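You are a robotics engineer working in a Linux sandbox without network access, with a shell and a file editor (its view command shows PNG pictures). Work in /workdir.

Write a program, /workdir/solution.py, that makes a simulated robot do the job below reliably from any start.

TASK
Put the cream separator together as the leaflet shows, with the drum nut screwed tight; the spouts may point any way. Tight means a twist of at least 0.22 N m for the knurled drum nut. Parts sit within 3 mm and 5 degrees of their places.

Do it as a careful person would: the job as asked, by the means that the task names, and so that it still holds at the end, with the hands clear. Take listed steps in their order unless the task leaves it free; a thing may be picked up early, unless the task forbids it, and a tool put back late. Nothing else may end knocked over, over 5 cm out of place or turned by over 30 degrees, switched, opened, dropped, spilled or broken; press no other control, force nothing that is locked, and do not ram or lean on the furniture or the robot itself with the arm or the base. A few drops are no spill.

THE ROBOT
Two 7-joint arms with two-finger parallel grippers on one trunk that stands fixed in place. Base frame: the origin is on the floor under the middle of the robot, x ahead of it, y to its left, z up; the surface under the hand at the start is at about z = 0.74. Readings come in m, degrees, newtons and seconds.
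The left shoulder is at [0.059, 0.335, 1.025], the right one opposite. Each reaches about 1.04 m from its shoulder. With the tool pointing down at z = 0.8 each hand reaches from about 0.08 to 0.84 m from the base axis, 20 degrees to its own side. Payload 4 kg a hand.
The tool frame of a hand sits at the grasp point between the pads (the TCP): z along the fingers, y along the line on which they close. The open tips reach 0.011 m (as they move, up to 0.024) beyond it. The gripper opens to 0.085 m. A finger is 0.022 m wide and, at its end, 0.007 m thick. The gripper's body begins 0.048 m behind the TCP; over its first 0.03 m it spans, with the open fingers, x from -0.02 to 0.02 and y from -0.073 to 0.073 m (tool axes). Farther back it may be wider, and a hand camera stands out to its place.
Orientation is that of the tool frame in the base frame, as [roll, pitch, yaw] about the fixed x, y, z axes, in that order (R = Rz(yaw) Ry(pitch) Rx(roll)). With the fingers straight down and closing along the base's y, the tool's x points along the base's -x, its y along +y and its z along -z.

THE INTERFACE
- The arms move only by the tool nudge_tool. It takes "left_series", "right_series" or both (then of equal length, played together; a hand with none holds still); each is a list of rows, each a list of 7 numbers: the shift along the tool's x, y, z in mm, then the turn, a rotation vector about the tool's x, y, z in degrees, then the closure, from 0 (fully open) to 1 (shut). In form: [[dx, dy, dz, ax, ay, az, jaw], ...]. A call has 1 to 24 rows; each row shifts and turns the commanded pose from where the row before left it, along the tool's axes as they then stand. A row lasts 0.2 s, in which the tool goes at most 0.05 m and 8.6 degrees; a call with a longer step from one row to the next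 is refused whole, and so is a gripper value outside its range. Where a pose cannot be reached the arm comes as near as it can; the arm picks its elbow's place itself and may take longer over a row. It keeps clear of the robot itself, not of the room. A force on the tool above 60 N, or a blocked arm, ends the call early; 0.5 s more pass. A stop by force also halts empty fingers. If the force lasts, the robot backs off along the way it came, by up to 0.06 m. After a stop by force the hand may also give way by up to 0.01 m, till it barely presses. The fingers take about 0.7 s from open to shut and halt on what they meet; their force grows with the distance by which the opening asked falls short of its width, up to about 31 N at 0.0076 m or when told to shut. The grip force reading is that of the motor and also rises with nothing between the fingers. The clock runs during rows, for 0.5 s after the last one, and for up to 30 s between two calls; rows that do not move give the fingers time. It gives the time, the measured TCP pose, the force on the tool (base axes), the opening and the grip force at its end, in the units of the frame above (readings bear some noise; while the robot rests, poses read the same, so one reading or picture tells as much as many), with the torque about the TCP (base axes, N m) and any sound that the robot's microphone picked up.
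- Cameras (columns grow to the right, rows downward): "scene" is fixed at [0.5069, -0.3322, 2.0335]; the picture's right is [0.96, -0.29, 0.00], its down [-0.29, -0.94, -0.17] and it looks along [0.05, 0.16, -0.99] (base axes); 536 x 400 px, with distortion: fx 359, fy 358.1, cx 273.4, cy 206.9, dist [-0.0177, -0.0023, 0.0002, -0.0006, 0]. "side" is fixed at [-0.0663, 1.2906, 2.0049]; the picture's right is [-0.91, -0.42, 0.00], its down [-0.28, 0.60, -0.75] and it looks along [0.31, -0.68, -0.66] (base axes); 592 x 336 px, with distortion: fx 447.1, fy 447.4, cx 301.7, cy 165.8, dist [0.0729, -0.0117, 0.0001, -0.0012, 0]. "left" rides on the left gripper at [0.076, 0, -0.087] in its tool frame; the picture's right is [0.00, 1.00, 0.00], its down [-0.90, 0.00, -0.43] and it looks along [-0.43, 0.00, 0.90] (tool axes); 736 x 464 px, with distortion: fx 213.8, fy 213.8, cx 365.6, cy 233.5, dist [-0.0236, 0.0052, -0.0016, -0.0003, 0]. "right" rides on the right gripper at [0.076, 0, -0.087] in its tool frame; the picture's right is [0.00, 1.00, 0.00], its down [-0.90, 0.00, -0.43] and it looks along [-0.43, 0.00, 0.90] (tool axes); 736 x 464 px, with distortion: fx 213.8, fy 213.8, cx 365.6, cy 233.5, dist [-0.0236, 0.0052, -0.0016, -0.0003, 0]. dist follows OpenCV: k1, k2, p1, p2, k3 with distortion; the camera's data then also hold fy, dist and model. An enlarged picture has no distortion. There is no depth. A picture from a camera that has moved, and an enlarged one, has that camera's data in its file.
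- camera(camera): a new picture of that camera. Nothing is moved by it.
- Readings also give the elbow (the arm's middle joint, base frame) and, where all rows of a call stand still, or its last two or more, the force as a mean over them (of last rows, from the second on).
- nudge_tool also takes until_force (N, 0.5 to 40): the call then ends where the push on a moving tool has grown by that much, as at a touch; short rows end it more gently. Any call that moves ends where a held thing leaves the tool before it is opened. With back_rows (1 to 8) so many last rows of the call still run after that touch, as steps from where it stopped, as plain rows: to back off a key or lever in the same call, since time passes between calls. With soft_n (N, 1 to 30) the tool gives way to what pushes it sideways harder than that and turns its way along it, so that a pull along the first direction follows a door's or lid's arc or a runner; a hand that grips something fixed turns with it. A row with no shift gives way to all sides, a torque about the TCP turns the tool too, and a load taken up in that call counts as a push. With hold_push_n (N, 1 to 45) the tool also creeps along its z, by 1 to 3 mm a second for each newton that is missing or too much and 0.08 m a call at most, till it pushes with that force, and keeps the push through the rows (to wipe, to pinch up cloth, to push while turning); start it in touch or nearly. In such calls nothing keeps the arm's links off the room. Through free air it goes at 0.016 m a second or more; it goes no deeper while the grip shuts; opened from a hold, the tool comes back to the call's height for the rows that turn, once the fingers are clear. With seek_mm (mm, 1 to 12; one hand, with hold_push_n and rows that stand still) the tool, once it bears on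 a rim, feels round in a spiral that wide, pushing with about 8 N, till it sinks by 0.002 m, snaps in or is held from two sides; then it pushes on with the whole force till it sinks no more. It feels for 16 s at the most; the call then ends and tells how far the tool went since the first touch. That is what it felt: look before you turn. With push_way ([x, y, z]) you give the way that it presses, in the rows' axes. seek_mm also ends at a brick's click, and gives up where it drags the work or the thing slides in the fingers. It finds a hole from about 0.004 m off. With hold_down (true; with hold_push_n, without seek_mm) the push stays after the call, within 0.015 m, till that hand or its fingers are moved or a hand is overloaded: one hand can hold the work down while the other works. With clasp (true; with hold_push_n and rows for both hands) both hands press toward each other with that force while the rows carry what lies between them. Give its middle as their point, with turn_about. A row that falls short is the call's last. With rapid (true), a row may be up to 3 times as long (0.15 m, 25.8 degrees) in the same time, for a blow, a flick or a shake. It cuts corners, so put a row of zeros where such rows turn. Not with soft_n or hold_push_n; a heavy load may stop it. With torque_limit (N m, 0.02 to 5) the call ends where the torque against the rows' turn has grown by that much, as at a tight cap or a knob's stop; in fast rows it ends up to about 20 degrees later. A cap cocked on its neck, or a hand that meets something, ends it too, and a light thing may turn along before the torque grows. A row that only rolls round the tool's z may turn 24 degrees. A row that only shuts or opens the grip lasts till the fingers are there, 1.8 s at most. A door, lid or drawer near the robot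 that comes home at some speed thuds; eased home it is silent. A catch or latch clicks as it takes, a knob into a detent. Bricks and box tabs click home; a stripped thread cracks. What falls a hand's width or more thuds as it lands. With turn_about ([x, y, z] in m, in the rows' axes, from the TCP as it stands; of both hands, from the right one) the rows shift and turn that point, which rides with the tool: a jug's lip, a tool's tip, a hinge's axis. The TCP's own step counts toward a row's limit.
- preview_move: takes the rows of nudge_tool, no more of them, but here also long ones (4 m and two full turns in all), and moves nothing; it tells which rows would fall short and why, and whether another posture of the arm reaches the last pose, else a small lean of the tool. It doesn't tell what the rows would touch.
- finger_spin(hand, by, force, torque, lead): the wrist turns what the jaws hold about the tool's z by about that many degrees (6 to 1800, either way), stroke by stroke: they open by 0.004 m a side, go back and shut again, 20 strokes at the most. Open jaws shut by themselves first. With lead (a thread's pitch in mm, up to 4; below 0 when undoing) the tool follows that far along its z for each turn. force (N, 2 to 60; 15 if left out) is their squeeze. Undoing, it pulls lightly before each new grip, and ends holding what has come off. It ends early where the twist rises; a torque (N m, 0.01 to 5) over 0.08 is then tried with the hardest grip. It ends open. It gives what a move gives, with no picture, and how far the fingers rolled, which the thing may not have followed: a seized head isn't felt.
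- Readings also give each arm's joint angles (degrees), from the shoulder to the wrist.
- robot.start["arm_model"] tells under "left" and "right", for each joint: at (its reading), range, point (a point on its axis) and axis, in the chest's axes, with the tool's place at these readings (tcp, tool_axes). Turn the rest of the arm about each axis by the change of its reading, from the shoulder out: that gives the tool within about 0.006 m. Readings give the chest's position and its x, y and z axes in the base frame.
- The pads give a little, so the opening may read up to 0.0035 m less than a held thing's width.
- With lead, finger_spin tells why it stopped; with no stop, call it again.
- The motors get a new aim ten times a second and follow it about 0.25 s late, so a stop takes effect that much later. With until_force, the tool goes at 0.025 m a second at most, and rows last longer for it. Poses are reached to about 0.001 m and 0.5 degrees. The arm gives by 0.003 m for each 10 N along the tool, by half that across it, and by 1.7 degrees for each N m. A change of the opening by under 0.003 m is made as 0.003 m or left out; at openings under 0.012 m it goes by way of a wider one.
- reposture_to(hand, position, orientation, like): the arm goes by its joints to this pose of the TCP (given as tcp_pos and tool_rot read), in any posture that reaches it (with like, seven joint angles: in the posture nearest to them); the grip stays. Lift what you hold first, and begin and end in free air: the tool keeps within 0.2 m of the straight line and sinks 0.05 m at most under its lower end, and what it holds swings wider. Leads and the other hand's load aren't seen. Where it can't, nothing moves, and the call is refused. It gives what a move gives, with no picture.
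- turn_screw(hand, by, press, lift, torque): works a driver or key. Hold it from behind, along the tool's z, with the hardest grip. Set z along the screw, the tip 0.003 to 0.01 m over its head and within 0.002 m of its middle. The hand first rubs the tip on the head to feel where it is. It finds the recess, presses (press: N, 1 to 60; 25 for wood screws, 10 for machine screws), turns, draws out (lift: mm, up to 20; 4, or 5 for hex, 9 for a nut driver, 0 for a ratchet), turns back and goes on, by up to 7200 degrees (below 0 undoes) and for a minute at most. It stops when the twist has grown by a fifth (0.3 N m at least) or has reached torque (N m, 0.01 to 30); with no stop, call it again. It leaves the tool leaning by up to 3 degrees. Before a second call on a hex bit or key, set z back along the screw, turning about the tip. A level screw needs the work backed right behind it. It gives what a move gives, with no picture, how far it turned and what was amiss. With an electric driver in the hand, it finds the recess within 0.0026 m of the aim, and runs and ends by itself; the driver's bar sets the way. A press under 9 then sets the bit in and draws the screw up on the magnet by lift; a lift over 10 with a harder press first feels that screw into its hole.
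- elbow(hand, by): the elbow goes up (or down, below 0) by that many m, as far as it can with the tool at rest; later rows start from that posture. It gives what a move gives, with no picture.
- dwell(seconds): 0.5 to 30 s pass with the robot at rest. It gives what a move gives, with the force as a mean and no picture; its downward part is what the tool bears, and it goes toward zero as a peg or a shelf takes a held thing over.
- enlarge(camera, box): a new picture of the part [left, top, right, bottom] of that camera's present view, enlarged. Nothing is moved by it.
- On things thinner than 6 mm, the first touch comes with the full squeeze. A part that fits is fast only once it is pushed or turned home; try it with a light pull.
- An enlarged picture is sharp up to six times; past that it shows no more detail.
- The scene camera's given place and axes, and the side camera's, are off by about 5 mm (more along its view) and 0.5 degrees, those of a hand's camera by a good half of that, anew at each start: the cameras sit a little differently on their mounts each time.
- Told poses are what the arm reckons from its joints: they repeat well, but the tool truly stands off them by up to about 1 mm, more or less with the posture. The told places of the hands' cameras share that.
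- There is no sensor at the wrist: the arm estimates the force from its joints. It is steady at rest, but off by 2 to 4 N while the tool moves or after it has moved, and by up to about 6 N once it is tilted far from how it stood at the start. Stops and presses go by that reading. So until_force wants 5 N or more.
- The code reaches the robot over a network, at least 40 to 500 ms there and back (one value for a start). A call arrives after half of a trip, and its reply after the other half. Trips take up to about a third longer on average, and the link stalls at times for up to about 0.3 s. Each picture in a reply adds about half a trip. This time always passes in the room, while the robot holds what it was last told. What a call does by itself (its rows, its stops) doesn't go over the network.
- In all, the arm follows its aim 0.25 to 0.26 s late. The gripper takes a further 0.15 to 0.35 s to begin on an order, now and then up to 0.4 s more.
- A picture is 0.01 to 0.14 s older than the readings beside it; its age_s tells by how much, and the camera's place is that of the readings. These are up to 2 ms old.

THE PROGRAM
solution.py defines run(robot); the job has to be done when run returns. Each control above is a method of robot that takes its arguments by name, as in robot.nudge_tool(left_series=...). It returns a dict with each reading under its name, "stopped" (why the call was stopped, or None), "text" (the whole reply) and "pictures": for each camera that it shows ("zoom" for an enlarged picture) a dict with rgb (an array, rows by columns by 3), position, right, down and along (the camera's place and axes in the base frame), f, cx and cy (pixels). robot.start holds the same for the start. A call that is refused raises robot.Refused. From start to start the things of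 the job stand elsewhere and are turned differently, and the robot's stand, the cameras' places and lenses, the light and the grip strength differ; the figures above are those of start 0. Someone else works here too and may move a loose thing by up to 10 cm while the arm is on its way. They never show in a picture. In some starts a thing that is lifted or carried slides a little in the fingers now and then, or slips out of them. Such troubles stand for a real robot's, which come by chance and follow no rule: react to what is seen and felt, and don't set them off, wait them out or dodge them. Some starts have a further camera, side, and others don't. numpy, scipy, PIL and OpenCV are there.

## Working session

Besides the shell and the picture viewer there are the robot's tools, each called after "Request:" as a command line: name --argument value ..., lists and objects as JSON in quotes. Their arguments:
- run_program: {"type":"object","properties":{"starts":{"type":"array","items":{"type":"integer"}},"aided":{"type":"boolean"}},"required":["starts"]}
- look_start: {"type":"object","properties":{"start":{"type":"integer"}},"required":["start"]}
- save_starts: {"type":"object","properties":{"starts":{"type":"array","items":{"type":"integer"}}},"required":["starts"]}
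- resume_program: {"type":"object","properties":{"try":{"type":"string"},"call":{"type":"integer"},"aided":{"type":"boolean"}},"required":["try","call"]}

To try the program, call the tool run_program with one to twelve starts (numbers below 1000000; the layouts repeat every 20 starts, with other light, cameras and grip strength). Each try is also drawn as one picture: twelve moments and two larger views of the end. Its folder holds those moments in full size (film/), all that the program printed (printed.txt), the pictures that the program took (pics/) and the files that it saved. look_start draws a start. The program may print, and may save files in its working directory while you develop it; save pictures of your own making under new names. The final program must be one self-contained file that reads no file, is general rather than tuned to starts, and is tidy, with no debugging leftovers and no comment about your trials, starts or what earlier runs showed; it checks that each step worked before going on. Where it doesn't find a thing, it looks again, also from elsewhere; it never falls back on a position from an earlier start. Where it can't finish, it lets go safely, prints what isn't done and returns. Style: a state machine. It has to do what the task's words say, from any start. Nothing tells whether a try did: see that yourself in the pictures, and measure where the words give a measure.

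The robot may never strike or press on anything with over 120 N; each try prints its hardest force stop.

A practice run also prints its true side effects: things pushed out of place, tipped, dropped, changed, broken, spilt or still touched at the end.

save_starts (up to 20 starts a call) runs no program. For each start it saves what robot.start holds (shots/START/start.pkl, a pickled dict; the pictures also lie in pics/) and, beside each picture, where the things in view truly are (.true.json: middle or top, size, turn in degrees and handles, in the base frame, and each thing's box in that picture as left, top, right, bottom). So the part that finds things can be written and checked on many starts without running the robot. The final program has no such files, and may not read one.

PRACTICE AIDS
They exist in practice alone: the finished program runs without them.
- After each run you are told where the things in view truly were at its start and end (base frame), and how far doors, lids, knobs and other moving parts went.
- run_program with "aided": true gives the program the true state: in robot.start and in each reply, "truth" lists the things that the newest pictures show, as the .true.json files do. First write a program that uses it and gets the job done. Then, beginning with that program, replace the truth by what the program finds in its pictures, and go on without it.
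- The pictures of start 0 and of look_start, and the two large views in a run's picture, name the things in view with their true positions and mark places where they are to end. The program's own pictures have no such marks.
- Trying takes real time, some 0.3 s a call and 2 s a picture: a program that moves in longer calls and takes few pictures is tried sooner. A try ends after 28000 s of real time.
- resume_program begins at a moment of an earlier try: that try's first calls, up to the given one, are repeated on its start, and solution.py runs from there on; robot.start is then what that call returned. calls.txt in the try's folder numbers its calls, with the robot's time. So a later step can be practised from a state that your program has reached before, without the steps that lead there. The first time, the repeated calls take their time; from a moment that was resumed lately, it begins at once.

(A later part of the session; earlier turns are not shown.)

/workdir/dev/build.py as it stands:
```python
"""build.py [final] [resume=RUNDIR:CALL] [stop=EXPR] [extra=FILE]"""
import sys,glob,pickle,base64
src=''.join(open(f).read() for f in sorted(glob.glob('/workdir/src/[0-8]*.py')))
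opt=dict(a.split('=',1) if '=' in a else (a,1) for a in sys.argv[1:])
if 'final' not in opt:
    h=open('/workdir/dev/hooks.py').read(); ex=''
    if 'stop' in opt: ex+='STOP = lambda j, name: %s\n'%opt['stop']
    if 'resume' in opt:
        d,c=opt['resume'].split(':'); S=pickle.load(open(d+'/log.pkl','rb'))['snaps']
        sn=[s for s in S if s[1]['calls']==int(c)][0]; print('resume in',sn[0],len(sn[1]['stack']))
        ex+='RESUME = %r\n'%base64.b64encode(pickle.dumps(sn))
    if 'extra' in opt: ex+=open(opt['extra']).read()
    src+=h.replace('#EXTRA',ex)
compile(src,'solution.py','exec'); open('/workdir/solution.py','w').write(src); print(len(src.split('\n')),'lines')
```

Request:
run_program --starts '[176,177,178,179,180,181,182,183,184,185,186,187]' --aided true

```text
start 176: the program ran to its end; ended at 1578 s after 779 calls; force stops 0; side effects: none; picture: runs/059_start176/film.png
truly, at the start (base frame, m): separator motor base middle [0.47, -0.239, 0.796], turned -93.0 degrees; drum base middle [0.301, -0.046, 0.787], turned -72.0 degrees; brass distributor middle [0.3, -0.15, 0.768], turned -90.0 degrees; cone disc middle [0.396, 0.273, 0.771], turned -100.0 degrees; cone disc middle [0.381, 0.186, 0.771], turned -100.0 degrees; cone disc middle [0.366, 0.099, 0.771], turned -100.0 degrees; cone disc middle [0.482, 0.258, 0.771], turned -100.0 degrees; cone disc middle [0.468, 0.172, 0.771], turned -100.0 degrees; cone disc middle [0.453, 0.085, 0.771], turned -100.0 degrees; cone disc middle [0.569, 0.244, 0.771], turned -100.0 degrees; cone disc middle [0.554, 0.157, 0.771], turned -100.0 degrees; blue parting cone middle [0.54, 0.07, 0.776], turned -100.0 degrees; drum hood middle [0.31, -0.291, 0.774], turned -45.0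 degrees; white skim spout middle [0.32, -0.465, 0.756], turned -3.0 degrees; yellow cream spout middle [0.696, -0.317, 0.756], turned -22.0 degrees; float chamber middle [0.485, -0.548, 0.774], turned -89.0 degrees
truly, at the end (base frame, m): separator motor base middle [0.47, -0.239, 0.796], turned -93.0 degrees; drum base middle [0.47, -0.239, 0.875], turned -97.0 degrees; brass distributor middle [0.47, -0.239, 0.869], turned -97.0 degrees; cone disc middle [0.47, -0.239, 0.879], turned -106.0 degrees; cone disc middle [0.47, -0.24, 0.867], turned -107.0 degrees; cone disc middle [0.471, -0.239, 0.856], turned -109.0 degrees; cone disc middle [0.469, -0.239, 0.875], turned -130.0 degrees; cone disc middle [0.47, -0.239, 0.864], turned -110.0 degrees; cone disc middle [0.47, -0.239, 0.852], turned -110.0 degrees; cone disc middle [0.47, -0.239, 0.871], turned -113.0 degrees; cone disc middle [0.47, -0.24, 0.86], turned -155.0 degrees; blue parting cone middle [0.47, -0.238, 0.888], turned -105.0 degrees; drum hood middle [0.47, -0.239, 0.875], turned -53.0 degrees; white skim spout middle [0.479, -0.268, 0.862], turned 17.0 degrees; yellow cream spout middle [0.463, -0.261, 0.888], turned -19.0 degrees; float chamber middle [0.471, -0.238, 0.932], turned -89.0 degrees
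Not put together: tap. Last trouble: no hand can bring the tap to its place.
stack 19 ['#107 D', '#172 D', '#274 D', '#289 D', '#304 D', '#349 the drum nut lies otherwise than it seemed to', '#393 D', '#409 D', '#678 D', '#746 D', '#752 no hand can bring the tap to its place', '#754 no hand can bring the tap to its place', '#756 no hand can bring the tap to its place', '#758 no hand can bring the tap to its place', '#760 no hand can bring the tap to its place', '#762 no hand can bring the tap to its place', '#764 no hand can bring the tap to its place', '#766 no hand can bring the tap to its place', '#768 no hand can bring the tap to its place', '#770 no hand can bring the tap to its place', '#772 no hand can bring the tap to its place', '#774 no hand can bring the tap to its place', '#776 no hand can bring the tap to its place']

start 177: the program ran to its end; ended at 1588 s after 636 calls; force stops 0; side effects: cs nut was dropped, not set down; picture: runs/059_start177/film.png
truly, at the start (base frame, m): separator motor base middle [0.48, -0.2, 0.796], turned -90.0 degrees; drum base middle [0.317, -0.048, 0.787], turned -108.0 degrees; brass distributor middle [0.282, -0.148, 0.768], turned -93.0 degrees; cone disc middle [0.282, 0.244, 0.771], turned -89.0 degrees; cone disc middle [0.283, 0.156, 0.771], turned -89.0 degrees; cone disc middle [0.285, 0.068, 0.771], turned -89.0 degrees; cone disc middle [0.37, 0.245, 0.771], turned -89.0 degrees; cone disc middle [0.371, 0.157, 0.771], turned -89.0 degrees; cone disc middle [0.372, 0.069, 0.771], turned -89.0 degrees; cone disc middle [0.458, 0.246, 0.771], turned -89.0 degrees; cone disc middle [0.459, 0.158, 0.771], turned -89.0 degrees; blue parting cone middle [0.46, 0.07, 0.776], turned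 -89.0 degrees; drum hood middle [0.292, -0.235, 0.774], turned 5.0 degrees; white skim spout middle [0.341, -0.485, 0.756], turned 170.0 degrees; yellow cream spout middle [0.539, -0.427, 0.756], turned 179.0 degrees; float chamber middle [0.542, -0.608, 0.774], turned 90.0 degrees
truly, at the end (base frame, m): separator motor base middle [0.48, -0.2, 0.796], turned -90.0 degrees; drum base middle [0.48, -0.2, 0.876], turned -91.0 degrees; brass distributor middle [0.48, -0.201, 0.869], turned -93.0 degrees; cone disc middle [0.48, -0.201, 0.879], turned -92.0 degrees; cone disc middle [0.48, -0.201, 0.867], turned -95.0 degrees; cone disc middle [0.48, -0.201, 0.856], turned -93.0 degrees; cone disc middle [0.48, -0.201, 0.875], turned -91.0 degrees; cone disc middle [0.481, -0.201, 0.864], turned -90.0 degrees; cone disc middle [0.481, -0.2, 0.852], turned -91.0 degrees; cone disc middle [0.48, -0.2, 0.871], turned -100.0 degrees; cone disc middle [0.481, -0.201, 0.86], turned 55.0 degrees; blue parting cone middle [0.481, -0.201, 0.888], turned -89.0 degrees; drum hood middle [0.48, -0.2, 0.875], turned 5.0 degrees; white skim spout middle [0.341, -0.485, 0.756], turned 170.0 degrees; yellow cream spout middle [0.539, -0.427, 0.756], turned 179.0 degrees; float chamber middle [0.542, -0.608, 0.774], turned 90.0 degrees
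Not put together: drum nut, skim spout, cream spout, float chamber, float, bowl, tap. Last trouble: the drum nut is not where it was.
stack 13 ['#100 D', '#176 D', '#283 D', '#332 D', '#379 D', '#399 D', '#455 D', '#477 no hand can bring the drum nut to its place', '#484 the drum nut is not where it was', '#497 no hand can bring the drum nut to its place', '#506 the drum nut is not where it was', '#514 the drum nut is not where it was', '#523 the drum nut is not where it was', '#533 the drum nut is not where it was', '#545 the drum nut is not where it was', '#616 the drum nut is not to be found', '#624 the drum nut lies otherwise than it seemed to', '#630 the drum nut lies otherwise than it seemed to']

start 178: the program ran to its end; ended at 1680 s after 678 calls; force stops 0; side effects: none; picture: runs/059_start178/film.png
truly, at the start (base frame, m): separator motor base middle [0.768, -0.138, 0.796], turned 19.0 degrees; drum base middle [0.353, 0.019, 0.787], turned -102.0 degrees; brass distributor middle [0.36, -0.163, 0.768], turned 126.0 degrees; cone disc middle [0.373, 0.348, 0.771], turned -100.0 degrees; cone disc middle [0.357, 0.261, 0.771], turned -100.0 degrees; cone disc middle [0.342, 0.175, 0.771], turned -100.0 degrees; cone disc middle [0.459, 0.332, 0.771], turned -100.0 degrees; cone disc middle [0.444, 0.246, 0.771], turned -100.0 degrees; cone disc middle [0.428, 0.159, 0.771], turned -100.0 degrees; cone disc middle [0.546, 0.317, 0.771], turned -100.0 degrees; cone disc middle [0.53, 0.23, 0.771], turned -100.0 degrees; blue parting cone middle [0.515, 0.143, 0.776], turned -100.0 degrees; drum hood middle [0.516, -0.192, 0.774], turned 6.0 degrees; white skim spout middle [0.377, -0.474, 0.756], turned -2.0 degrees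; yellow cream spout middle [0.592, -0.356, 0.756], turned 88.0 degrees; float chamber middle [0.547, -0.52, 0.774], turned -102.0 degrees
truly, at the end (base frame, m): separator motor base middle [0.768, -0.138, 0.796], turned 19.0 degrees; drum base middle [0.768, -0.138, 0.875], turned -70.0 degrees; brass distributor middle [0.769, -0.138, 0.869], turned 161.0 degrees; cone disc middle [0.768, -0.138, 0.879], turned -159.0 degrees; cone disc middle [0.767, -0.138, 0.875], turned -110.0 degrees; cone disc middle [0.769, -0.139, 0.867], turned -107.0 degrees; cone disc middle [0.769, -0.138, 0.871], turned 167.0 degrees; cone disc middle [0.769, -0.139, 0.86], turned 15.0 degrees; cone disc middle [0.769, -0.138, 0.856], turned -103.0 degrees; cone disc middle [0.768, -0.138, 0.864], turned -99.0 degrees; cone disc middle [0.768, -0.138, 0.852], turned -111.0 degrees; blue parting cone middle [0.769, -0.138, 0.888], turned -100.0 degrees; drum hood middle [0.769, -0.137, 0.875], turned 57.0 degrees; white skim spout middle [0.377, -0.474, 0.756], turned -2.0 degrees; yellow cream spout middle [0.592, -0.356, 0.756], turned 88.0 degrees; float chamber middle [0.547, -0.52, 0.774], turned -102.0 degrees
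Not put together: drum nut, skim spout, cream spout, float chamber, float, bowl, tap. Last trouble: the drum nut is not where it was.
stack 13 ['#102 D', '#166 D', '#275 D', '#310 the drum nut is not seen in the fingers', '#333 D', '#374 the left  row 9 (left hand): the held thing left the tool; the command', '#421 D', '#436 D', '#440 the drum nut is not seen on its seat', '#474 the grip on the drum nut reads 0.0000 m', '#478 the drum nut is not where it was', '#488 the drum nut is not where it was', '#505 the drum nut is not where it was', '#519 the drum nut is not where it was', '#572 the drum nut is not where it was', '#653 the drum nut is not to be found', '#662 the drum nut lies otherwise than it seemed to', '#668 the drum nut lies otherwise than it seemed to', '#672 the drum nut lies otherwise than it seemed to']

start 179: the program ran to its end; ended at 2125 s after 891 calls; force stops 0; side effects: cs tap on the floor; picture: runs/059_start179/film.png
truly, at the start (base frame, m): separator motor base middle [0.527, -0.165, 0.796], turned -167.0 degrees; drum base middle [0.378, 0.048, 0.787], turned -84.0 degrees; brass distributor middle [0.327, -0.058, 0.768], turned 0.0 degrees; cone disc middle [0.372, 0.338, 0.771], turned -90.0 degrees; cone disc middle [0.372, 0.25, 0.771], turned -90.0 degrees; cone disc middle [0.372, 0.162, 0.771], turned -90.0 degrees; cone disc middle [0.46, 0.338, 0.771], turned -90.0 degrees; cone disc middle [0.46, 0.25, 0.771], turned -90.0 degrees; cone disc middle [0.46, 0.162, 0.771], turned -90.0 degrees; cone disc middle [0.548, 0.338, 0.771], turned -90.0 degrees; cone disc middle [0.548, 0.25, 0.771], turned -90.0 degrees; blue parting cone middle [0.548, 0.162, 0.776], turned -90.0 degrees; drum hood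 middle [0.325, -0.243, 0.774], turned 15.0 degrees; white skim spout middle [0.337, -0.507, 0.756], turned -30.0 degrees; yellow cream spout middle [0.784, -0.157, 0.756], turned 136.0 degrees; float chamber middle [0.554, -0.512, 0.774], turned -81.0 degrees
truly, at the end (base frame, m): separator motor base middle [0.527, -0.165, 0.796], turned -167.0 degrees; drum base middle [0.527, -0.165, 0.875], turned -81.0 degrees; brass distributor middle [0.527, -0.165, 0.869], turned -3.0 degrees; cone disc middle [0.526, -0.165, 0.879], turned -118.0 degrees; cone disc middle [0.527, -0.167, 0.867], turned -95.0 degrees; cone disc middle [0.527, -0.166, 0.856], turned -97.0 degrees; cone disc middle [0.527, -0.166, 0.875], turned -94.0 degrees; cone disc middle [0.527, -0.166, 0.864], turned -106.0 degrees; cone disc middle [0.527, -0.165, 0.852], turned -94.0 degrees; cone disc middle [0.527, -0.166, 0.871], turned 48.0 degrees; cone disc middle [0.526, -0.166, 0.86], turned -102.0 degrees; blue parting cone middle [0.526, -0.164, 0.888], turned -92.0 degrees; drum hood middle [0.527, -0.164, 0.875], turned 12.0 degrees; white skim spout middle [0.512, -0.193, 0.862], turned -29.0 degrees; yellow cream spout middle [0.547, -0.154, 0.888], turned 117.0 degrees; float chamber middle [0.526, -0.164, 0.932], turned -80.0 degrees
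Not put together: tap. Last trouble: the tap is not to be found.
stack 19 ['#99 D', '#124 the cone disc is not where it was', '#186 D', '#312 D', '#330 D', '#345 D', '#355 the drum nut is not where it was', '#369 D', '#384 D', '#632 D', '#681 the tap is not to be found', '#734 the tap is not to be found', '#785 the tap is not to be found', '#839 the tap is not to be found']

start 180: the program ran to its end; ended at 1104 s after 499 calls; force stops 0; side effects: none; picture: runs/059_start180/film.png
truly, at the start (base frame, m): separator motor base middle [0.581, -0.126, 0.796], turned -93.0 degrees; drum base middle [0.384, 0.034, 0.787], turned -67.0 degrees; brass distributor middle [0.514, 0.075, 0.768], turned 81.0 degrees; cone disc middle [0.375, 0.357, 0.771], turned -76.0 degrees; cone disc middle [0.396, 0.271, 0.771], turned -76.0 degrees; cone disc middle [0.417, 0.186, 0.771], turned -76.0 degrees; cone disc middle [0.461, 0.378, 0.771], turned -76.0 degrees; cone disc middle [0.481, 0.292, 0.771], turned -76.0 degrees; cone disc middle [0.502, 0.207, 0.771], turned -76.0 degrees; cone disc middle [0.546, 0.399, 0.771], turned -76.0 degrees; cone disc middle [0.567, 0.313, 0.771], turned -76.0 degrees; blue parting cone middle [0.588, 0.228, 0.776], turned -76.0 degrees; drum hood middle [0.37, -0.082, 0.774], turned -92.0 degrees; white skim spout middle [0.407, -0.544, 0.756], turned -18.0 degrees; yellow cream spout middle [0.643, -0.301, 0.756], turned 93.0 degrees; float chamber middle [0.613, -0.483, 0.774], turned -90.0 degrees
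truly, at the end (base frame, m): separator motor base middle [0.581, -0.126, 0.796], turned -93.0 degrees; drum base middle [0.581, -0.126, 0.875], turned -90.0 degrees; brass distributor middle [0.58, -0.125, 0.869], turned 81.0 degrees; cone disc middle [0.581, -0.126, 0.879], turned -89.0 degrees; cone disc middle [0.58, -0.125, 0.864], turned -87.0 degrees; cone disc middle [0.581, -0.125, 0.856], turned -75.0 degrees; cone disc middle [0.58, -0.126, 0.871], turned -37.0 degrees; cone disc middle [0.581, -0.125, 0.86], turned -38.0 degrees; cone disc middle [0.58, -0.125, 0.852], turned -73.0 degrees; cone disc middle [0.58, -0.125, 0.875], turned -81.0 degrees; cone disc middle [0.58, -0.126, 0.867], turned -75.0 degrees; blue parting cone middle [0.581, -0.125, 0.888], turned -83.0 degrees; drum hood middle [0.58, -0.125, 0.875], turned -90.0 degrees; white skim spout middle [0.407, -0.544, 0.756], turned -18.0 degrees; yellow cream spout middle [0.654, -0.339, 0.756], turned 98.0 degrees; float chamber middle [0.613, -0.483, 0.774], turned -90.0 degrees
Not put together: drum nut, skim spout, cream spout, float chamber, float, bowl, tap. Last trouble: the drum nut lies otherwise than it seemed to.
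stack 13 ['#112 D', '#181 D', '#207 the cone disc lies otherwise than it seemed to', '#295 D', '#310 D', '#319 no hand can bring the drum nut to its place', '#324 no hand can bring the drum nut to its place', '#380 the drum nut is not where it was', '#393 the drum nut is not where it was', '#403 the drum nut is not where it was', '#411 the drum nut is not where it was', '#419 the drum nut lies otherwise than it seemed to', '#423 the drum nut lies otherwise than it seemed to', '#427 the drum nut lies otherwise than it seemed to', '#437 the grip on the drum nut reads 0.0000 m', '#443 the drum nut lies otherwise than it seemed to', '#447 the drum nut is not where it was', '#483 the right arm did not get where it was sent: it fell short']

start 181: the program ran to its end; ended at 1490 s after 541 calls; force stops 0; side effects: none; picture: runs/059_start181/film.png
truly, at the start (base frame, m): separator motor base middle [0.53, -0.05, 0.796], turned -90.0 degrees; drum base middle [0.419, 0.115, 0.787], turned 30.0 degrees; brass distributor middle [0.396, -0.217, 0.768], turned 97.0 degrees; cone disc middle [0.412, 0.431, 0.771], turned -84.0 degrees; cone disc middle [0.421, 0.343, 0.771], turned -84.0 degrees; cone disc middle [0.43, 0.255, 0.771], turned -84.0 degrees; cone disc middle [0.5, 0.439, 0.771], turned -84.0 degrees; cone disc middle [0.509, 0.352, 0.771], turned -84.0 degrees; cone disc middle [0.518, 0.264, 0.771], turned -84.0 degrees; cone disc middle [0.588, 0.448, 0.771], turned -84.0 degrees; cone disc middle [0.596, 0.361, 0.771], turned -84.0 degrees; blue parting cone middle [0.605, 0.273, 0.776], turned -84.0 degrees; drum hood middle [0.36, -0.008, 0.774], turned 179.0 degrees; white skim spout middle [0.337, -0.379, 0.756],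 turned 174.0 degrees; yellow cream spout middle [0.642, -0.275, 0.756], turned 74.0 degrees; float chamber middle [0.524, -0.484, 0.774], turned -55.0 degrees
truly, at the end (base frame, m): separator motor base middle [0.53, -0.05, 0.796], turned -90.0 degrees; drum base middle [0.53, -0.05, 0.875], turned -2.0 degrees; brass distributor middle [0.53, -0.049, 0.869], turned 108.0 degrees; cone disc middle [0.53, -0.049, 0.875], turned -82.0 degrees; cone disc middle [0.53, -0.049, 0.864], turned -83.0 degrees; cone disc middle [0.53, -0.049, 0.856], turned -84.0 degrees; cone disc middle [0.53, -0.05, 0.871], turned 166.0 degrees; cone disc middle [0.53, -0.049, 0.86], turned -95.0 degrees; cone disc middle [0.53, -0.05, 0.852], turned -83.0 degrees; cone disc middle [0.53, -0.049, 0.879], turned -90.0 degrees; cone disc middle [0.53, -0.049, 0.867], turned -85.0 degrees; blue parting cone middle [0.531, -0.049, 0.888], turned -84.0 degrees; drum hood middle [0.531, -0.049, 0.875], turned 179.0 degrees; white skim spout middle [0.337, -0.379, 0.756], turned 174.0 degrees; yellow cream spout middle [0.642, -0.275, 0.756], turned 74.0 degrees; float chamber middle [0.524, -0.484, 0.774], turned -55.0 degrees
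Not put together: drum nut, skim spout, cream spout, float chamber, float, bowl, tap. Last trouble: the drum nut lies otherwise than it seemed to.
stack 13 ['#76 the distributor does not go onto its seat', '#124 D', '#181 D', '#268 D', '#283 D', '#299 D', '#314 D', '#329 D', '#349 no hand can bring the drum nut to its place', '#408 the drum nut is not to be found', '#418 the drum nut lies otherwise than it seemed to', '#420 no hand can bring the drum nut to its place', '#488 the drum nut is not to be found', '#502 the drum nut lies otherwise than it seemed to', '#504 no hand can bring the drum nut to its place', '#514 the drum nut lies otherwise than it seemed to', '#520 the drum nut is not where it was']

start 182: the program ran to its end; ended at 2188 s after 1007 calls; force stops 0; side effects: cs tap on the floor; picture: runs/059_start182/film.png
truly, at the start (base frame, m): separator motor base middle [0.58, -0.15, 0.796], turned -90.0 degrees; drum base middle [0.377, -0.012, 0.787], turned -94.0 degrees; brass distributor middle [0.407, -0.099, 0.768], turned -92.0 degrees; cone disc middle [0.436, 0.281, 0.771], turned -61.0 degrees; cone disc middle [0.479, 0.204, 0.771], turned -61.0 degrees; cone disc middle [0.522, 0.127, 0.771], turned -61.0 degrees; cone disc middle [0.513, 0.323, 0.771], turned -61.0 degrees; cone disc middle [0.556, 0.246, 0.771], turned -61.0 degrees; cone disc middle [0.599, 0.169, 0.771], turned -61.0 degrees; cone disc middle [0.59, 0.366, 0.771], turned -61.0 degrees; cone disc middle [0.633, 0.289, 0.771], turned -61.0 degrees; blue parting cone middle [0.676, 0.212, 0.776], turned -61.0 degrees; drum hood middle [0.389, -0.225, 0.774], turned 105.0 degrees; white skim spout middle [0.399, -0.388, 0.756], turned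 175.0 degrees; yellow cream spout middle [0.596, -0.33, 0.756], turned 91.0 degrees; float chamber middle [0.602, -0.482, 0.774], turned -95.0 degrees
truly, at the end (base frame, m): separator motor base middle [0.58, -0.15, 0.796], turned -90.0 degrees; drum base middle [0.58, -0.15, 0.875], turned -94.0 degrees; brass distributor middle [0.58, -0.15, 0.869], turned -89.0 degrees; cone disc middle [0.579, -0.15, 0.871], turned -54.0 degrees; cone disc middle [0.581, -0.15, 0.86], turned 97.0 degrees; cone disc middle [0.58, -0.15, 0.852], turned -71.0 degrees; cone disc middle [0.579, -0.15, 0.875], turned -59.0 degrees; cone disc middle [0.58, -0.15, 0.864], turned -50.0 degrees; cone disc middle [0.581, -0.15, 0.856], turned -60.0 degrees; cone disc middle [0.579, -0.15, 0.879], turned -48.0 degrees; cone disc middle [0.58, -0.151, 0.867], turned -70.0 degrees; blue parting cone middle [0.579, -0.15, 0.888], turned -65.0 degrees; drum hood middle [0.579, -0.15, 0.875], turned 102.0 degrees; white skim spout middle [0.584, -0.119, 0.862], turned 172.0 degrees; yellow cream spout middle [0.6, -0.137, 0.888], turned 120.0 degrees; float chamber middle [0.58, -0.147, 0.932], turned -91.0 degrees
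Not put together: tap. Last trouble: the tap is not to be found.
stack 19 ['#97 D', '#123 the cone disc is not where it was', '#147 the cone disc lies otherwise than it seemed to', '#208 D', '#316 D', '#331 D', '#358 the drum nut lies otherwise than it seemed to', '#371 the right  row 24 (right hand): the held thing left the tool; the comm', '#386 D', '#401 D', '#449 D', '#649 D', '#666 D', '#731 D', '#785 the tap is not to be found', '#840 the tap is not to be found', '#895 the tap is not to be found', '#953 the tap is not to be found']

start 183: the program ran to its end; ended at 2295 s after 1006 calls; force stops 0; side effects: cs tap on the floor; picture: runs/059_start183/film.png
truly, at the start (base frame, m): separator motor base middle [0.613, -0.205, 0.796], turned -5.0 degrees; drum base middle [0.444, -0.022, 0.787], turned -97.0 degrees; brass distributor middle [0.596, -0.38, 0.768], turned 150.0 degrees; cone disc middle [0.421, 0.282, 0.771], turned -86.0 degrees; cone disc middle [0.427, 0.194, 0.771], turned -86.0 degrees; cone disc middle [0.433, 0.106, 0.771], turned -86.0 degrees; cone disc middle [0.509, 0.288, 0.771], turned -86.0 degrees; cone disc middle [0.515, 0.2, 0.771], turned -86.0 degrees; cone disc middle [0.521, 0.112, 0.771], turned -86.0 degrees; cone disc middle [0.597, 0.294, 0.771], turned -86.0 degrees; cone disc middle [0.603, 0.206, 0.771], turned -86.0 degrees; blue parting cone middle [0.609, 0.118, 0.776], turned -86.0 degrees; drum hood middle [0.387, -0.281, 0.774], turned 107.0 degrees; white skim spout middle [0.393, -0.54, 0.756], turned 147.0 degrees; yellow cream spout middle [0.856, -0.594, 0.756], turned 34.0 degrees; float chamber middle [0.593, -0.643, 0.774], turned 102.0 degrees
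truly, at the end (base frame, m): separator motor base middle [0.613, -0.205, 0.796], turned -5.0 degrees; drum base middle [0.613, -0.205, 0.875], turned -99.0 degrees; brass distributor middle [0.614, -0.205, 0.869], turned 145.0 degrees; cone disc middle [0.613, -0.205, 0.879], turned -91.0 degrees; cone disc middle [0.613, -0.205, 0.867], turned -91.0 degrees; cone disc middle [0.614, -0.205, 0.856], turned -90.0 degrees; cone disc middle [0.613, -0.205, 0.875], turned -102.0 degrees; cone disc middle [0.613, -0.205, 0.864], turned -100.0 degrees; cone disc middle [0.614, -0.205, 0.852], turned -90.0 degrees; cone disc middle [0.613, -0.205, 0.871], turned 169.0 degrees; cone disc middle [0.614, -0.205, 0.86], turned -37.0 degrees; blue parting cone middle [0.613, -0.206, 0.888], turned -88.0 degrees; drum hood middle [0.613, -0.206, 0.875], turned 108.0 degrees; white skim spout middle [0.599, -0.177, 0.862], turned -154.0 degrees; yellow cream spout middle [0.628, -0.223, 0.888], turned 38.0 degrees; float chamber middle [0.613, -0.205, 0.932], turned 101.0 degrees
Not put together: tap. Last trouble: the tap is not to be found.
stack 19 ['#97 D', '#193 D', '#318 D', '#336 the right  row 10 (right hand): the held thing left the tool; the comm', '#371 the left  row 23 (left hand): the held thing left the tool; the comman', '#387 D', '#439 D', '#454 D', '#502 D', '#636 the right  row 4 (right hand): the held thing left the tool; the comma', '#680 the right  row 15 (right hand): the held thing left the tool; the comm', '#763 D', '#810 the tap is not to be found', '#861 the tap is not to be found', '#908 the tap is not to be found', '#958 the tap is not to be found']

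start 184: the program ran to its end; ended at 1516 s after 660 calls; force stops 0; side effects: none; picture: runs/059_start184/film.png
truly, at the start (base frame, m): separator motor base middle [0.58, -0.25, 0.796], turned -90.0 degrees; drum base middle [0.382, -0.082, 0.787], turned -89.0 degrees; brass distributor middle [0.428, -0.19, 0.768], turned 99.0 degrees; cone disc middle [0.513, 0.162, 0.771], turned -88.0 degrees; cone disc middle [0.517, 0.074, 0.771], turned -88.0 degrees; cone disc middle [0.52, -0.014, 0.771], turned -88.0 degrees; cone disc middle [0.601, 0.166, 0.771], turned -88.0 degrees; cone disc middle [0.605, 0.078, 0.771], turned -88.0 degrees; cone disc middle [0.608, -0.01, 0.771], turned -88.0 degrees; cone disc middle [0.689, 0.17, 0.771], turned -88.0 degrees; cone disc middle [0.693, 0.082, 0.771], turned -88.0 degrees; blue parting cone middle [0.696, -0.006, 0.776], turned -88.0 degrees; drum hood middle [0.412, -0.29, 0.774], turned -172.0 degrees; white skim spout middle [0.387, -0.509, 0.756], turned -166.0 degrees; yellow cream spout middle [0.784, -0.369, 0.756], turned 172.0 degrees; float chamber middle [0.578, -0.663, 0.774], turned 84.0 degrees
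truly, at the end (base frame, m): separator motor base middle [0.58, -0.25, 0.796], turned -90.0 degrees; drum base middle [0.58, -0.25, 0.875], turned -94.0 degrees; brass distributor middle [0.581, -0.25, 0.869], turned 98.0 degrees; cone disc middle [0.582, -0.25, 0.875], turned -87.0 degrees; cone disc middle [0.582, -0.25, 0.864], turned -86.0 degrees; cone disc middle [0.581, -0.25, 0.856], turned -84.0 degrees; cone disc middle [0.581, -0.251, 0.871], turned -55.0 degrees; cone disc middle [0.581, -0.25, 0.86], turned -61.0 degrees; cone disc middle [0.581, -0.25, 0.852], turned -84.0 degrees; cone disc middle [0.582, -0.251, 0.879], turned -89.0 degrees; cone disc middle [0.581, -0.251, 0.867], turned -94.0 degrees; blue parting cone middle [0.581, -0.251, 0.888], turned -93.0 degrees; drum hood middle [0.581, -0.25, 0.875], turned -168.0 degrees; white skim spout middle [0.587, -0.22, 0.862], turned 167.0 degrees; yellow cream spout middle [0.59, -0.229, 0.888], turned 154.0 degrees; float chamber middle [0.58, -0.251, 0.932], turned 86.0 degrees
Not put together: tap. Last trouble: no hand can bring the tap to its place.
stack 19 ['#90 D', '#151 D', '#238 D', '#269 the drum nut is not seen in the fingers', '#279 the drum nut lies otherwise than it seemed to', '#316 the drum nut is not where it was', '#330 D', '#345 D', '#392 D', '#408 D', '#624 D', '#631 no hand can bring the tap to its place', '#633 no hand can bring the tap to its place', '#635 no hand can bring the tap to its place', '#638 no hand can bring the tap to its place', '#640 no hand can bring the tap to its place', '#642 no hand can bring the tap to its place', '#644 no hand can bring the tap to its place', '#646 no hand can bring the tap to its place', '#648 no hand can bring the tap to its place',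 '#651 no hand can bring the tap to its place', '#653 no hand can bring the tap to its place', '#655 no hand can bring the tap to its place', '#657 no hand can bring the tap to its place']

start 185: the program ran to its end; ended at 1934 s after 935 calls; force stops 0; side effects: cs nut was dropped, not set down; picture: runs/059_start185/film.png
truly, at the start (base frame, m): separator motor base middle [0.65, -0.274, 0.796], turned 88.0 degrees; drum base middle [0.323, -0.083, 0.787], turned -68.0 degrees; brass distributor middle [0.417, -0.194, 0.768], turned 69.0 degrees; cone disc middle [0.301, 0.254, 0.771], turned -98.0 degrees; cone disc middle [0.289, 0.167, 0.771], turned -98.0 degrees; cone disc middle [0.277, 0.079, 0.771], turned -98.0 degrees; cone disc middle [0.388, 0.241, 0.771], turned -98.0 degrees; cone disc middle [0.376, 0.154, 0.771], turned -98.0 degrees; cone disc middle [0.364, 0.067, 0.771], turned -98.0 degrees; cone disc middle [0.476, 0.229, 0.771], turned -98.0 degrees; cone disc middle [0.463, 0.142, 0.771], turned -98.0 degrees; blue parting cone middle [0.451, 0.055, 0.776], turned -98.0 degrees; drum hood middle [0.402, -0.321, 0.774], turned 116.0 degrees; white skim spout middle [0.281, -0.646, 0.756], turned 13.0 degrees; yellow cream spout middle [0.499, -0.472, 0.756], turned 87.0 degrees; float chamber middle [0.516, -0.649, 0.774], turned 16.0 degrees
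truly, at the end (base frame, m): separator motor base middle [0.65, -0.274, 0.796], turned 88.0 degrees; drum base middle [0.65, -0.274, 0.875], turned -95.0 degrees; brass distributor middle [0.651, -0.274, 0.869], turned 66.0 degrees; cone disc middle [0.651, -0.273, 0.879], turned -120.0 degrees; cone disc middle [0.651, -0.274, 0.871], turned -99.0 degrees; cone disc middle [0.651, -0.274, 0.864], turned -115.0 degrees; cone disc middle [0.651, -0.273, 0.875], turned -114.0 degrees; cone disc middle [0.651, -0.273, 0.86], turned -123.0 degrees; cone disc middle [0.651, -0.275, 0.852], turned -109.0 degrees; cone disc middle [0.651, -0.274, 0.867], turned -163.0 degrees; cone disc middle [0.651, -0.274, 0.856], turned -110.0 degrees; blue parting cone middle [0.651, -0.274, 0.888], turned -94.0 degrees; drum hood middle [0.651, -0.273, 0.875], turned 111.0 degrees; white skim spout middle [0.658, -0.303, 0.862], turned 14.0 degrees; yellow cream spout middle [0.673, -0.275, 0.888], turned 88.0 degrees; float chamber middle [0.651, -0.275, 0.932], turned 18.0 degrees
stack 20 ['#109 D', '#167 the grip on the cone disc reads 0.0355 m', '#171 the cone disc lies otherwise than it seemed to', '#197 D', '#285 D', '#301 the drum nut lies otherwise than it seemed to', '#342 D', '#391 D', '#406 D', '#418 the drum nut lies otherwise than it seemed to', '#461 D', '#473 the drum nut is not where it was', '#742 the cream spout is not where it was', '#836 D', '#866 D', '#900 D']

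start 186: the program ran to its end; ended at 2607 s after 979 calls; force stops 0; side effects: none; picture: runs/059_start186/film.png
truly, at the start (base frame, m): separator motor base middle [0.707, -0.128, 0.796], turned -175.0 degrees; drum base middle [0.427, -0.06, 0.787], turned -73.0 degrees; brass distributor middle [0.317, -0.079, 0.768], turned -116.0 degrees; cone disc middle [0.327, 0.351, 0.771], turned -83.0 degrees; cone disc middle [0.338, 0.264, 0.771], turned -83.0 degrees; cone disc middle [0.348, 0.176, 0.771], turned -83.0 degrees; cone disc middle [0.415, 0.362, 0.771], turned -83.0 degrees; cone disc middle [0.425, 0.274, 0.771], turned -83.0 degrees; cone disc middle [0.435, 0.187, 0.771], turned -83.0 degrees; cone disc middle [0.502, 0.372, 0.771], turned -83.0 degrees; cone disc middle [0.512, 0.285, 0.771], turned -83.0 degrees; blue parting cone middle [0.523, 0.197, 0.776], turned -83.0 degrees; drum hood middle [0.426, -0.205, 0.774], turned 171.0 degrees; white skim spout middle [0.369, -0.468, 0.756], turned -177.0 degrees; yellow cream spout middle [0.582, -0.341, 0.756], turned 85.0 degrees; float chamber middle [0.534, -0.542, 0.774], turned 91.0 degrees
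truly, at the end (base frame, m): separator motor base middle [0.707, -0.128, 0.796], turned -175.0 degrees; drum base middle [0.707, -0.128, 0.875], turned -89.0 degrees; brass distributor middle [0.706, -0.127, 0.869], turned -70.0 degrees; cone disc middle [0.706, -0.127, 0.879], turned -94.0 degrees; cone disc middle [0.706, -0.127, 0.867], turned -106.0 degrees; cone disc middle [0.706, -0.127, 0.86], turned 85.0 degrees; cone disc middle [0.705, -0.127, 0.875], turned -114.0 degrees; cone disc middle [0.706, -0.127, 0.864], turned -99.0 degrees; cone disc middle [0.706, -0.127, 0.852], turned -91.0 degrees; cone disc middle [0.706, -0.127, 0.871], turned 10.0 degrees; cone disc middle [0.706, -0.127, 0.856], turned -104.0 degrees; blue parting cone middle [0.706, -0.127, 0.888], turned -83.0 degrees; drum hood middle [0.706, -0.128, 0.875], turned -122.0 degrees; white skim spout middle [0.724, -0.101, 0.862], turned 146.0 degrees; yellow cream spout middle [0.73, -0.131, 0.888], turned 81.0 degrees; float chamber middle [0.707, -0.128, 0.932], turned 143.0 degrees
Not put together: tap. Last trouble: the tap is not to be found.
stack 19 ['#116 D', '#211 D', '#334 D', '#349 the drum nut lies otherwise than it seemed to', '#391 D', '#407 D', '#422 D', '#440 D', '#478 the left  row 23 (left hand): the held thing left the tool; the comman', '#689 D', '#748 the tap is not to be found', '#802 the tap is not to be found', '#862 the tap is not to be found', '#918 the tap is not to be found']

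start 187: the program ran to its end; ended at 2187 s after 918 calls; force stops 0; side effects: cs nut was dropped, not set down; picture: runs/059_start187/film.png
truly, at the start (base frame, m): separator motor base middle [0.503, -0.212, 0.796], turned 175.0 degrees; drum base middle [0.419, -0.02, 0.787], turned -99.0 degrees; brass distributor middle [0.321, -0.163, 0.768], turned -146.0 degrees; cone disc middle [0.465, 0.303, 0.771], turned -101.0 degrees; cone disc middle [0.448, 0.216, 0.771], turned -101.0 degrees; cone disc middle [0.431, 0.13, 0.771], turned -101.0 degrees; cone disc middle [0.551, 0.286, 0.771], turned -101.0 degrees; cone disc middle [0.534, 0.2, 0.771], turned -101.0 degrees; cone disc middle [0.518, 0.113, 0.771], turned -101.0 degrees; cone disc middle [0.637, 0.27, 0.771], turned -101.0 degrees; cone disc middle [0.621, 0.183, 0.771], turned -101.0 degrees; blue parting cone middle [0.604, 0.097, 0.776], turned -101.0 degrees; drum hood middle [0.322, -0.29, 0.774], turned -78.0 degrees; white skim spout middle [0.354, -0.505, 0.756], turned 37.0 degrees; yellow cream spout middle [0.575, -0.418, 0.756], turned 94.0 degrees; float chamber middle [0.556, -0.602, 0.774], turned -88.0 degrees
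truly, at the end (base frame, m): separator motor base middle [0.503, -0.212, 0.796], turned 175.0 degrees; drum base middle [0.503, -0.212, 0.875], turned -99.0 degrees; brass distributor middle [0.503, -0.212, 0.869], turned -148.0 degrees; cone disc middle [0.503, -0.212, 0.879], turned -83.0 degrees; cone disc middle [0.504, -0.212, 0.867], turned -103.0 degrees; cone disc middle [0.504, -0.212, 0.856], turned -102.0 degrees; cone disc middle [0.504, -0.212, 0.875], turned -106.0 degrees; cone disc middle [0.504, -0.212, 0.864], turned -99.0 degrees; cone disc middle [0.504, -0.212, 0.852], turned -107.0 degrees; cone disc middle [0.504, -0.212, 0.871], turned -124.0 degrees; cone disc middle [0.504, -0.211, 0.86], turned -35.0 degrees; blue parting cone middle [0.503, -0.212, 0.888], turned -114.0 degrees; drum hood middle [0.504, -0.212, 0.875], turned -80.0 degrees; white skim spout middle [0.53, -0.197, 0.862], turned 120.0 degrees; yellow cream spout middle [0.526, -0.209, 0.888], turned 96.0 degrees; float chamber middle [0.503, -0.212, 0.932], turned -89.0 degrees
Not put together: tap. Last trouble: the tap is not to be found.
stack 19 ['#99 D', '#195 D', '#287 D', '#302 D', '#321 the right  row 16 (right hand): the held thing left the tool; the comm', '#369 D', '#386 D', '#439 D', '#662 D', '#710 the tap is not to be found', '#765 the tap is not to be found', '#814 the tap is not to be found', '#869 the tap is not to be found']
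```

```bash
cd /workdir && python3 dev/build.py && ls runs | tail -15 && wc -l src/* && diff -r src backup/src_j && echo same
```

```text
2425 lines
056_start175
057_start168
058_start173
059_start176
059_start177
059_start178
059_start179
059_start180
059_start181
059_start182
059_start183
059_start184
059_start185
059_start186
059_start187
    85 src/10_geom.py
   212 src/15_shapes.py
   233 src/20_arm.py
   202 src/30_vision.py
   340 src/35_find.py
   436 src/40_plan.py
   812 src/50_job.py
  2320 total
same
```

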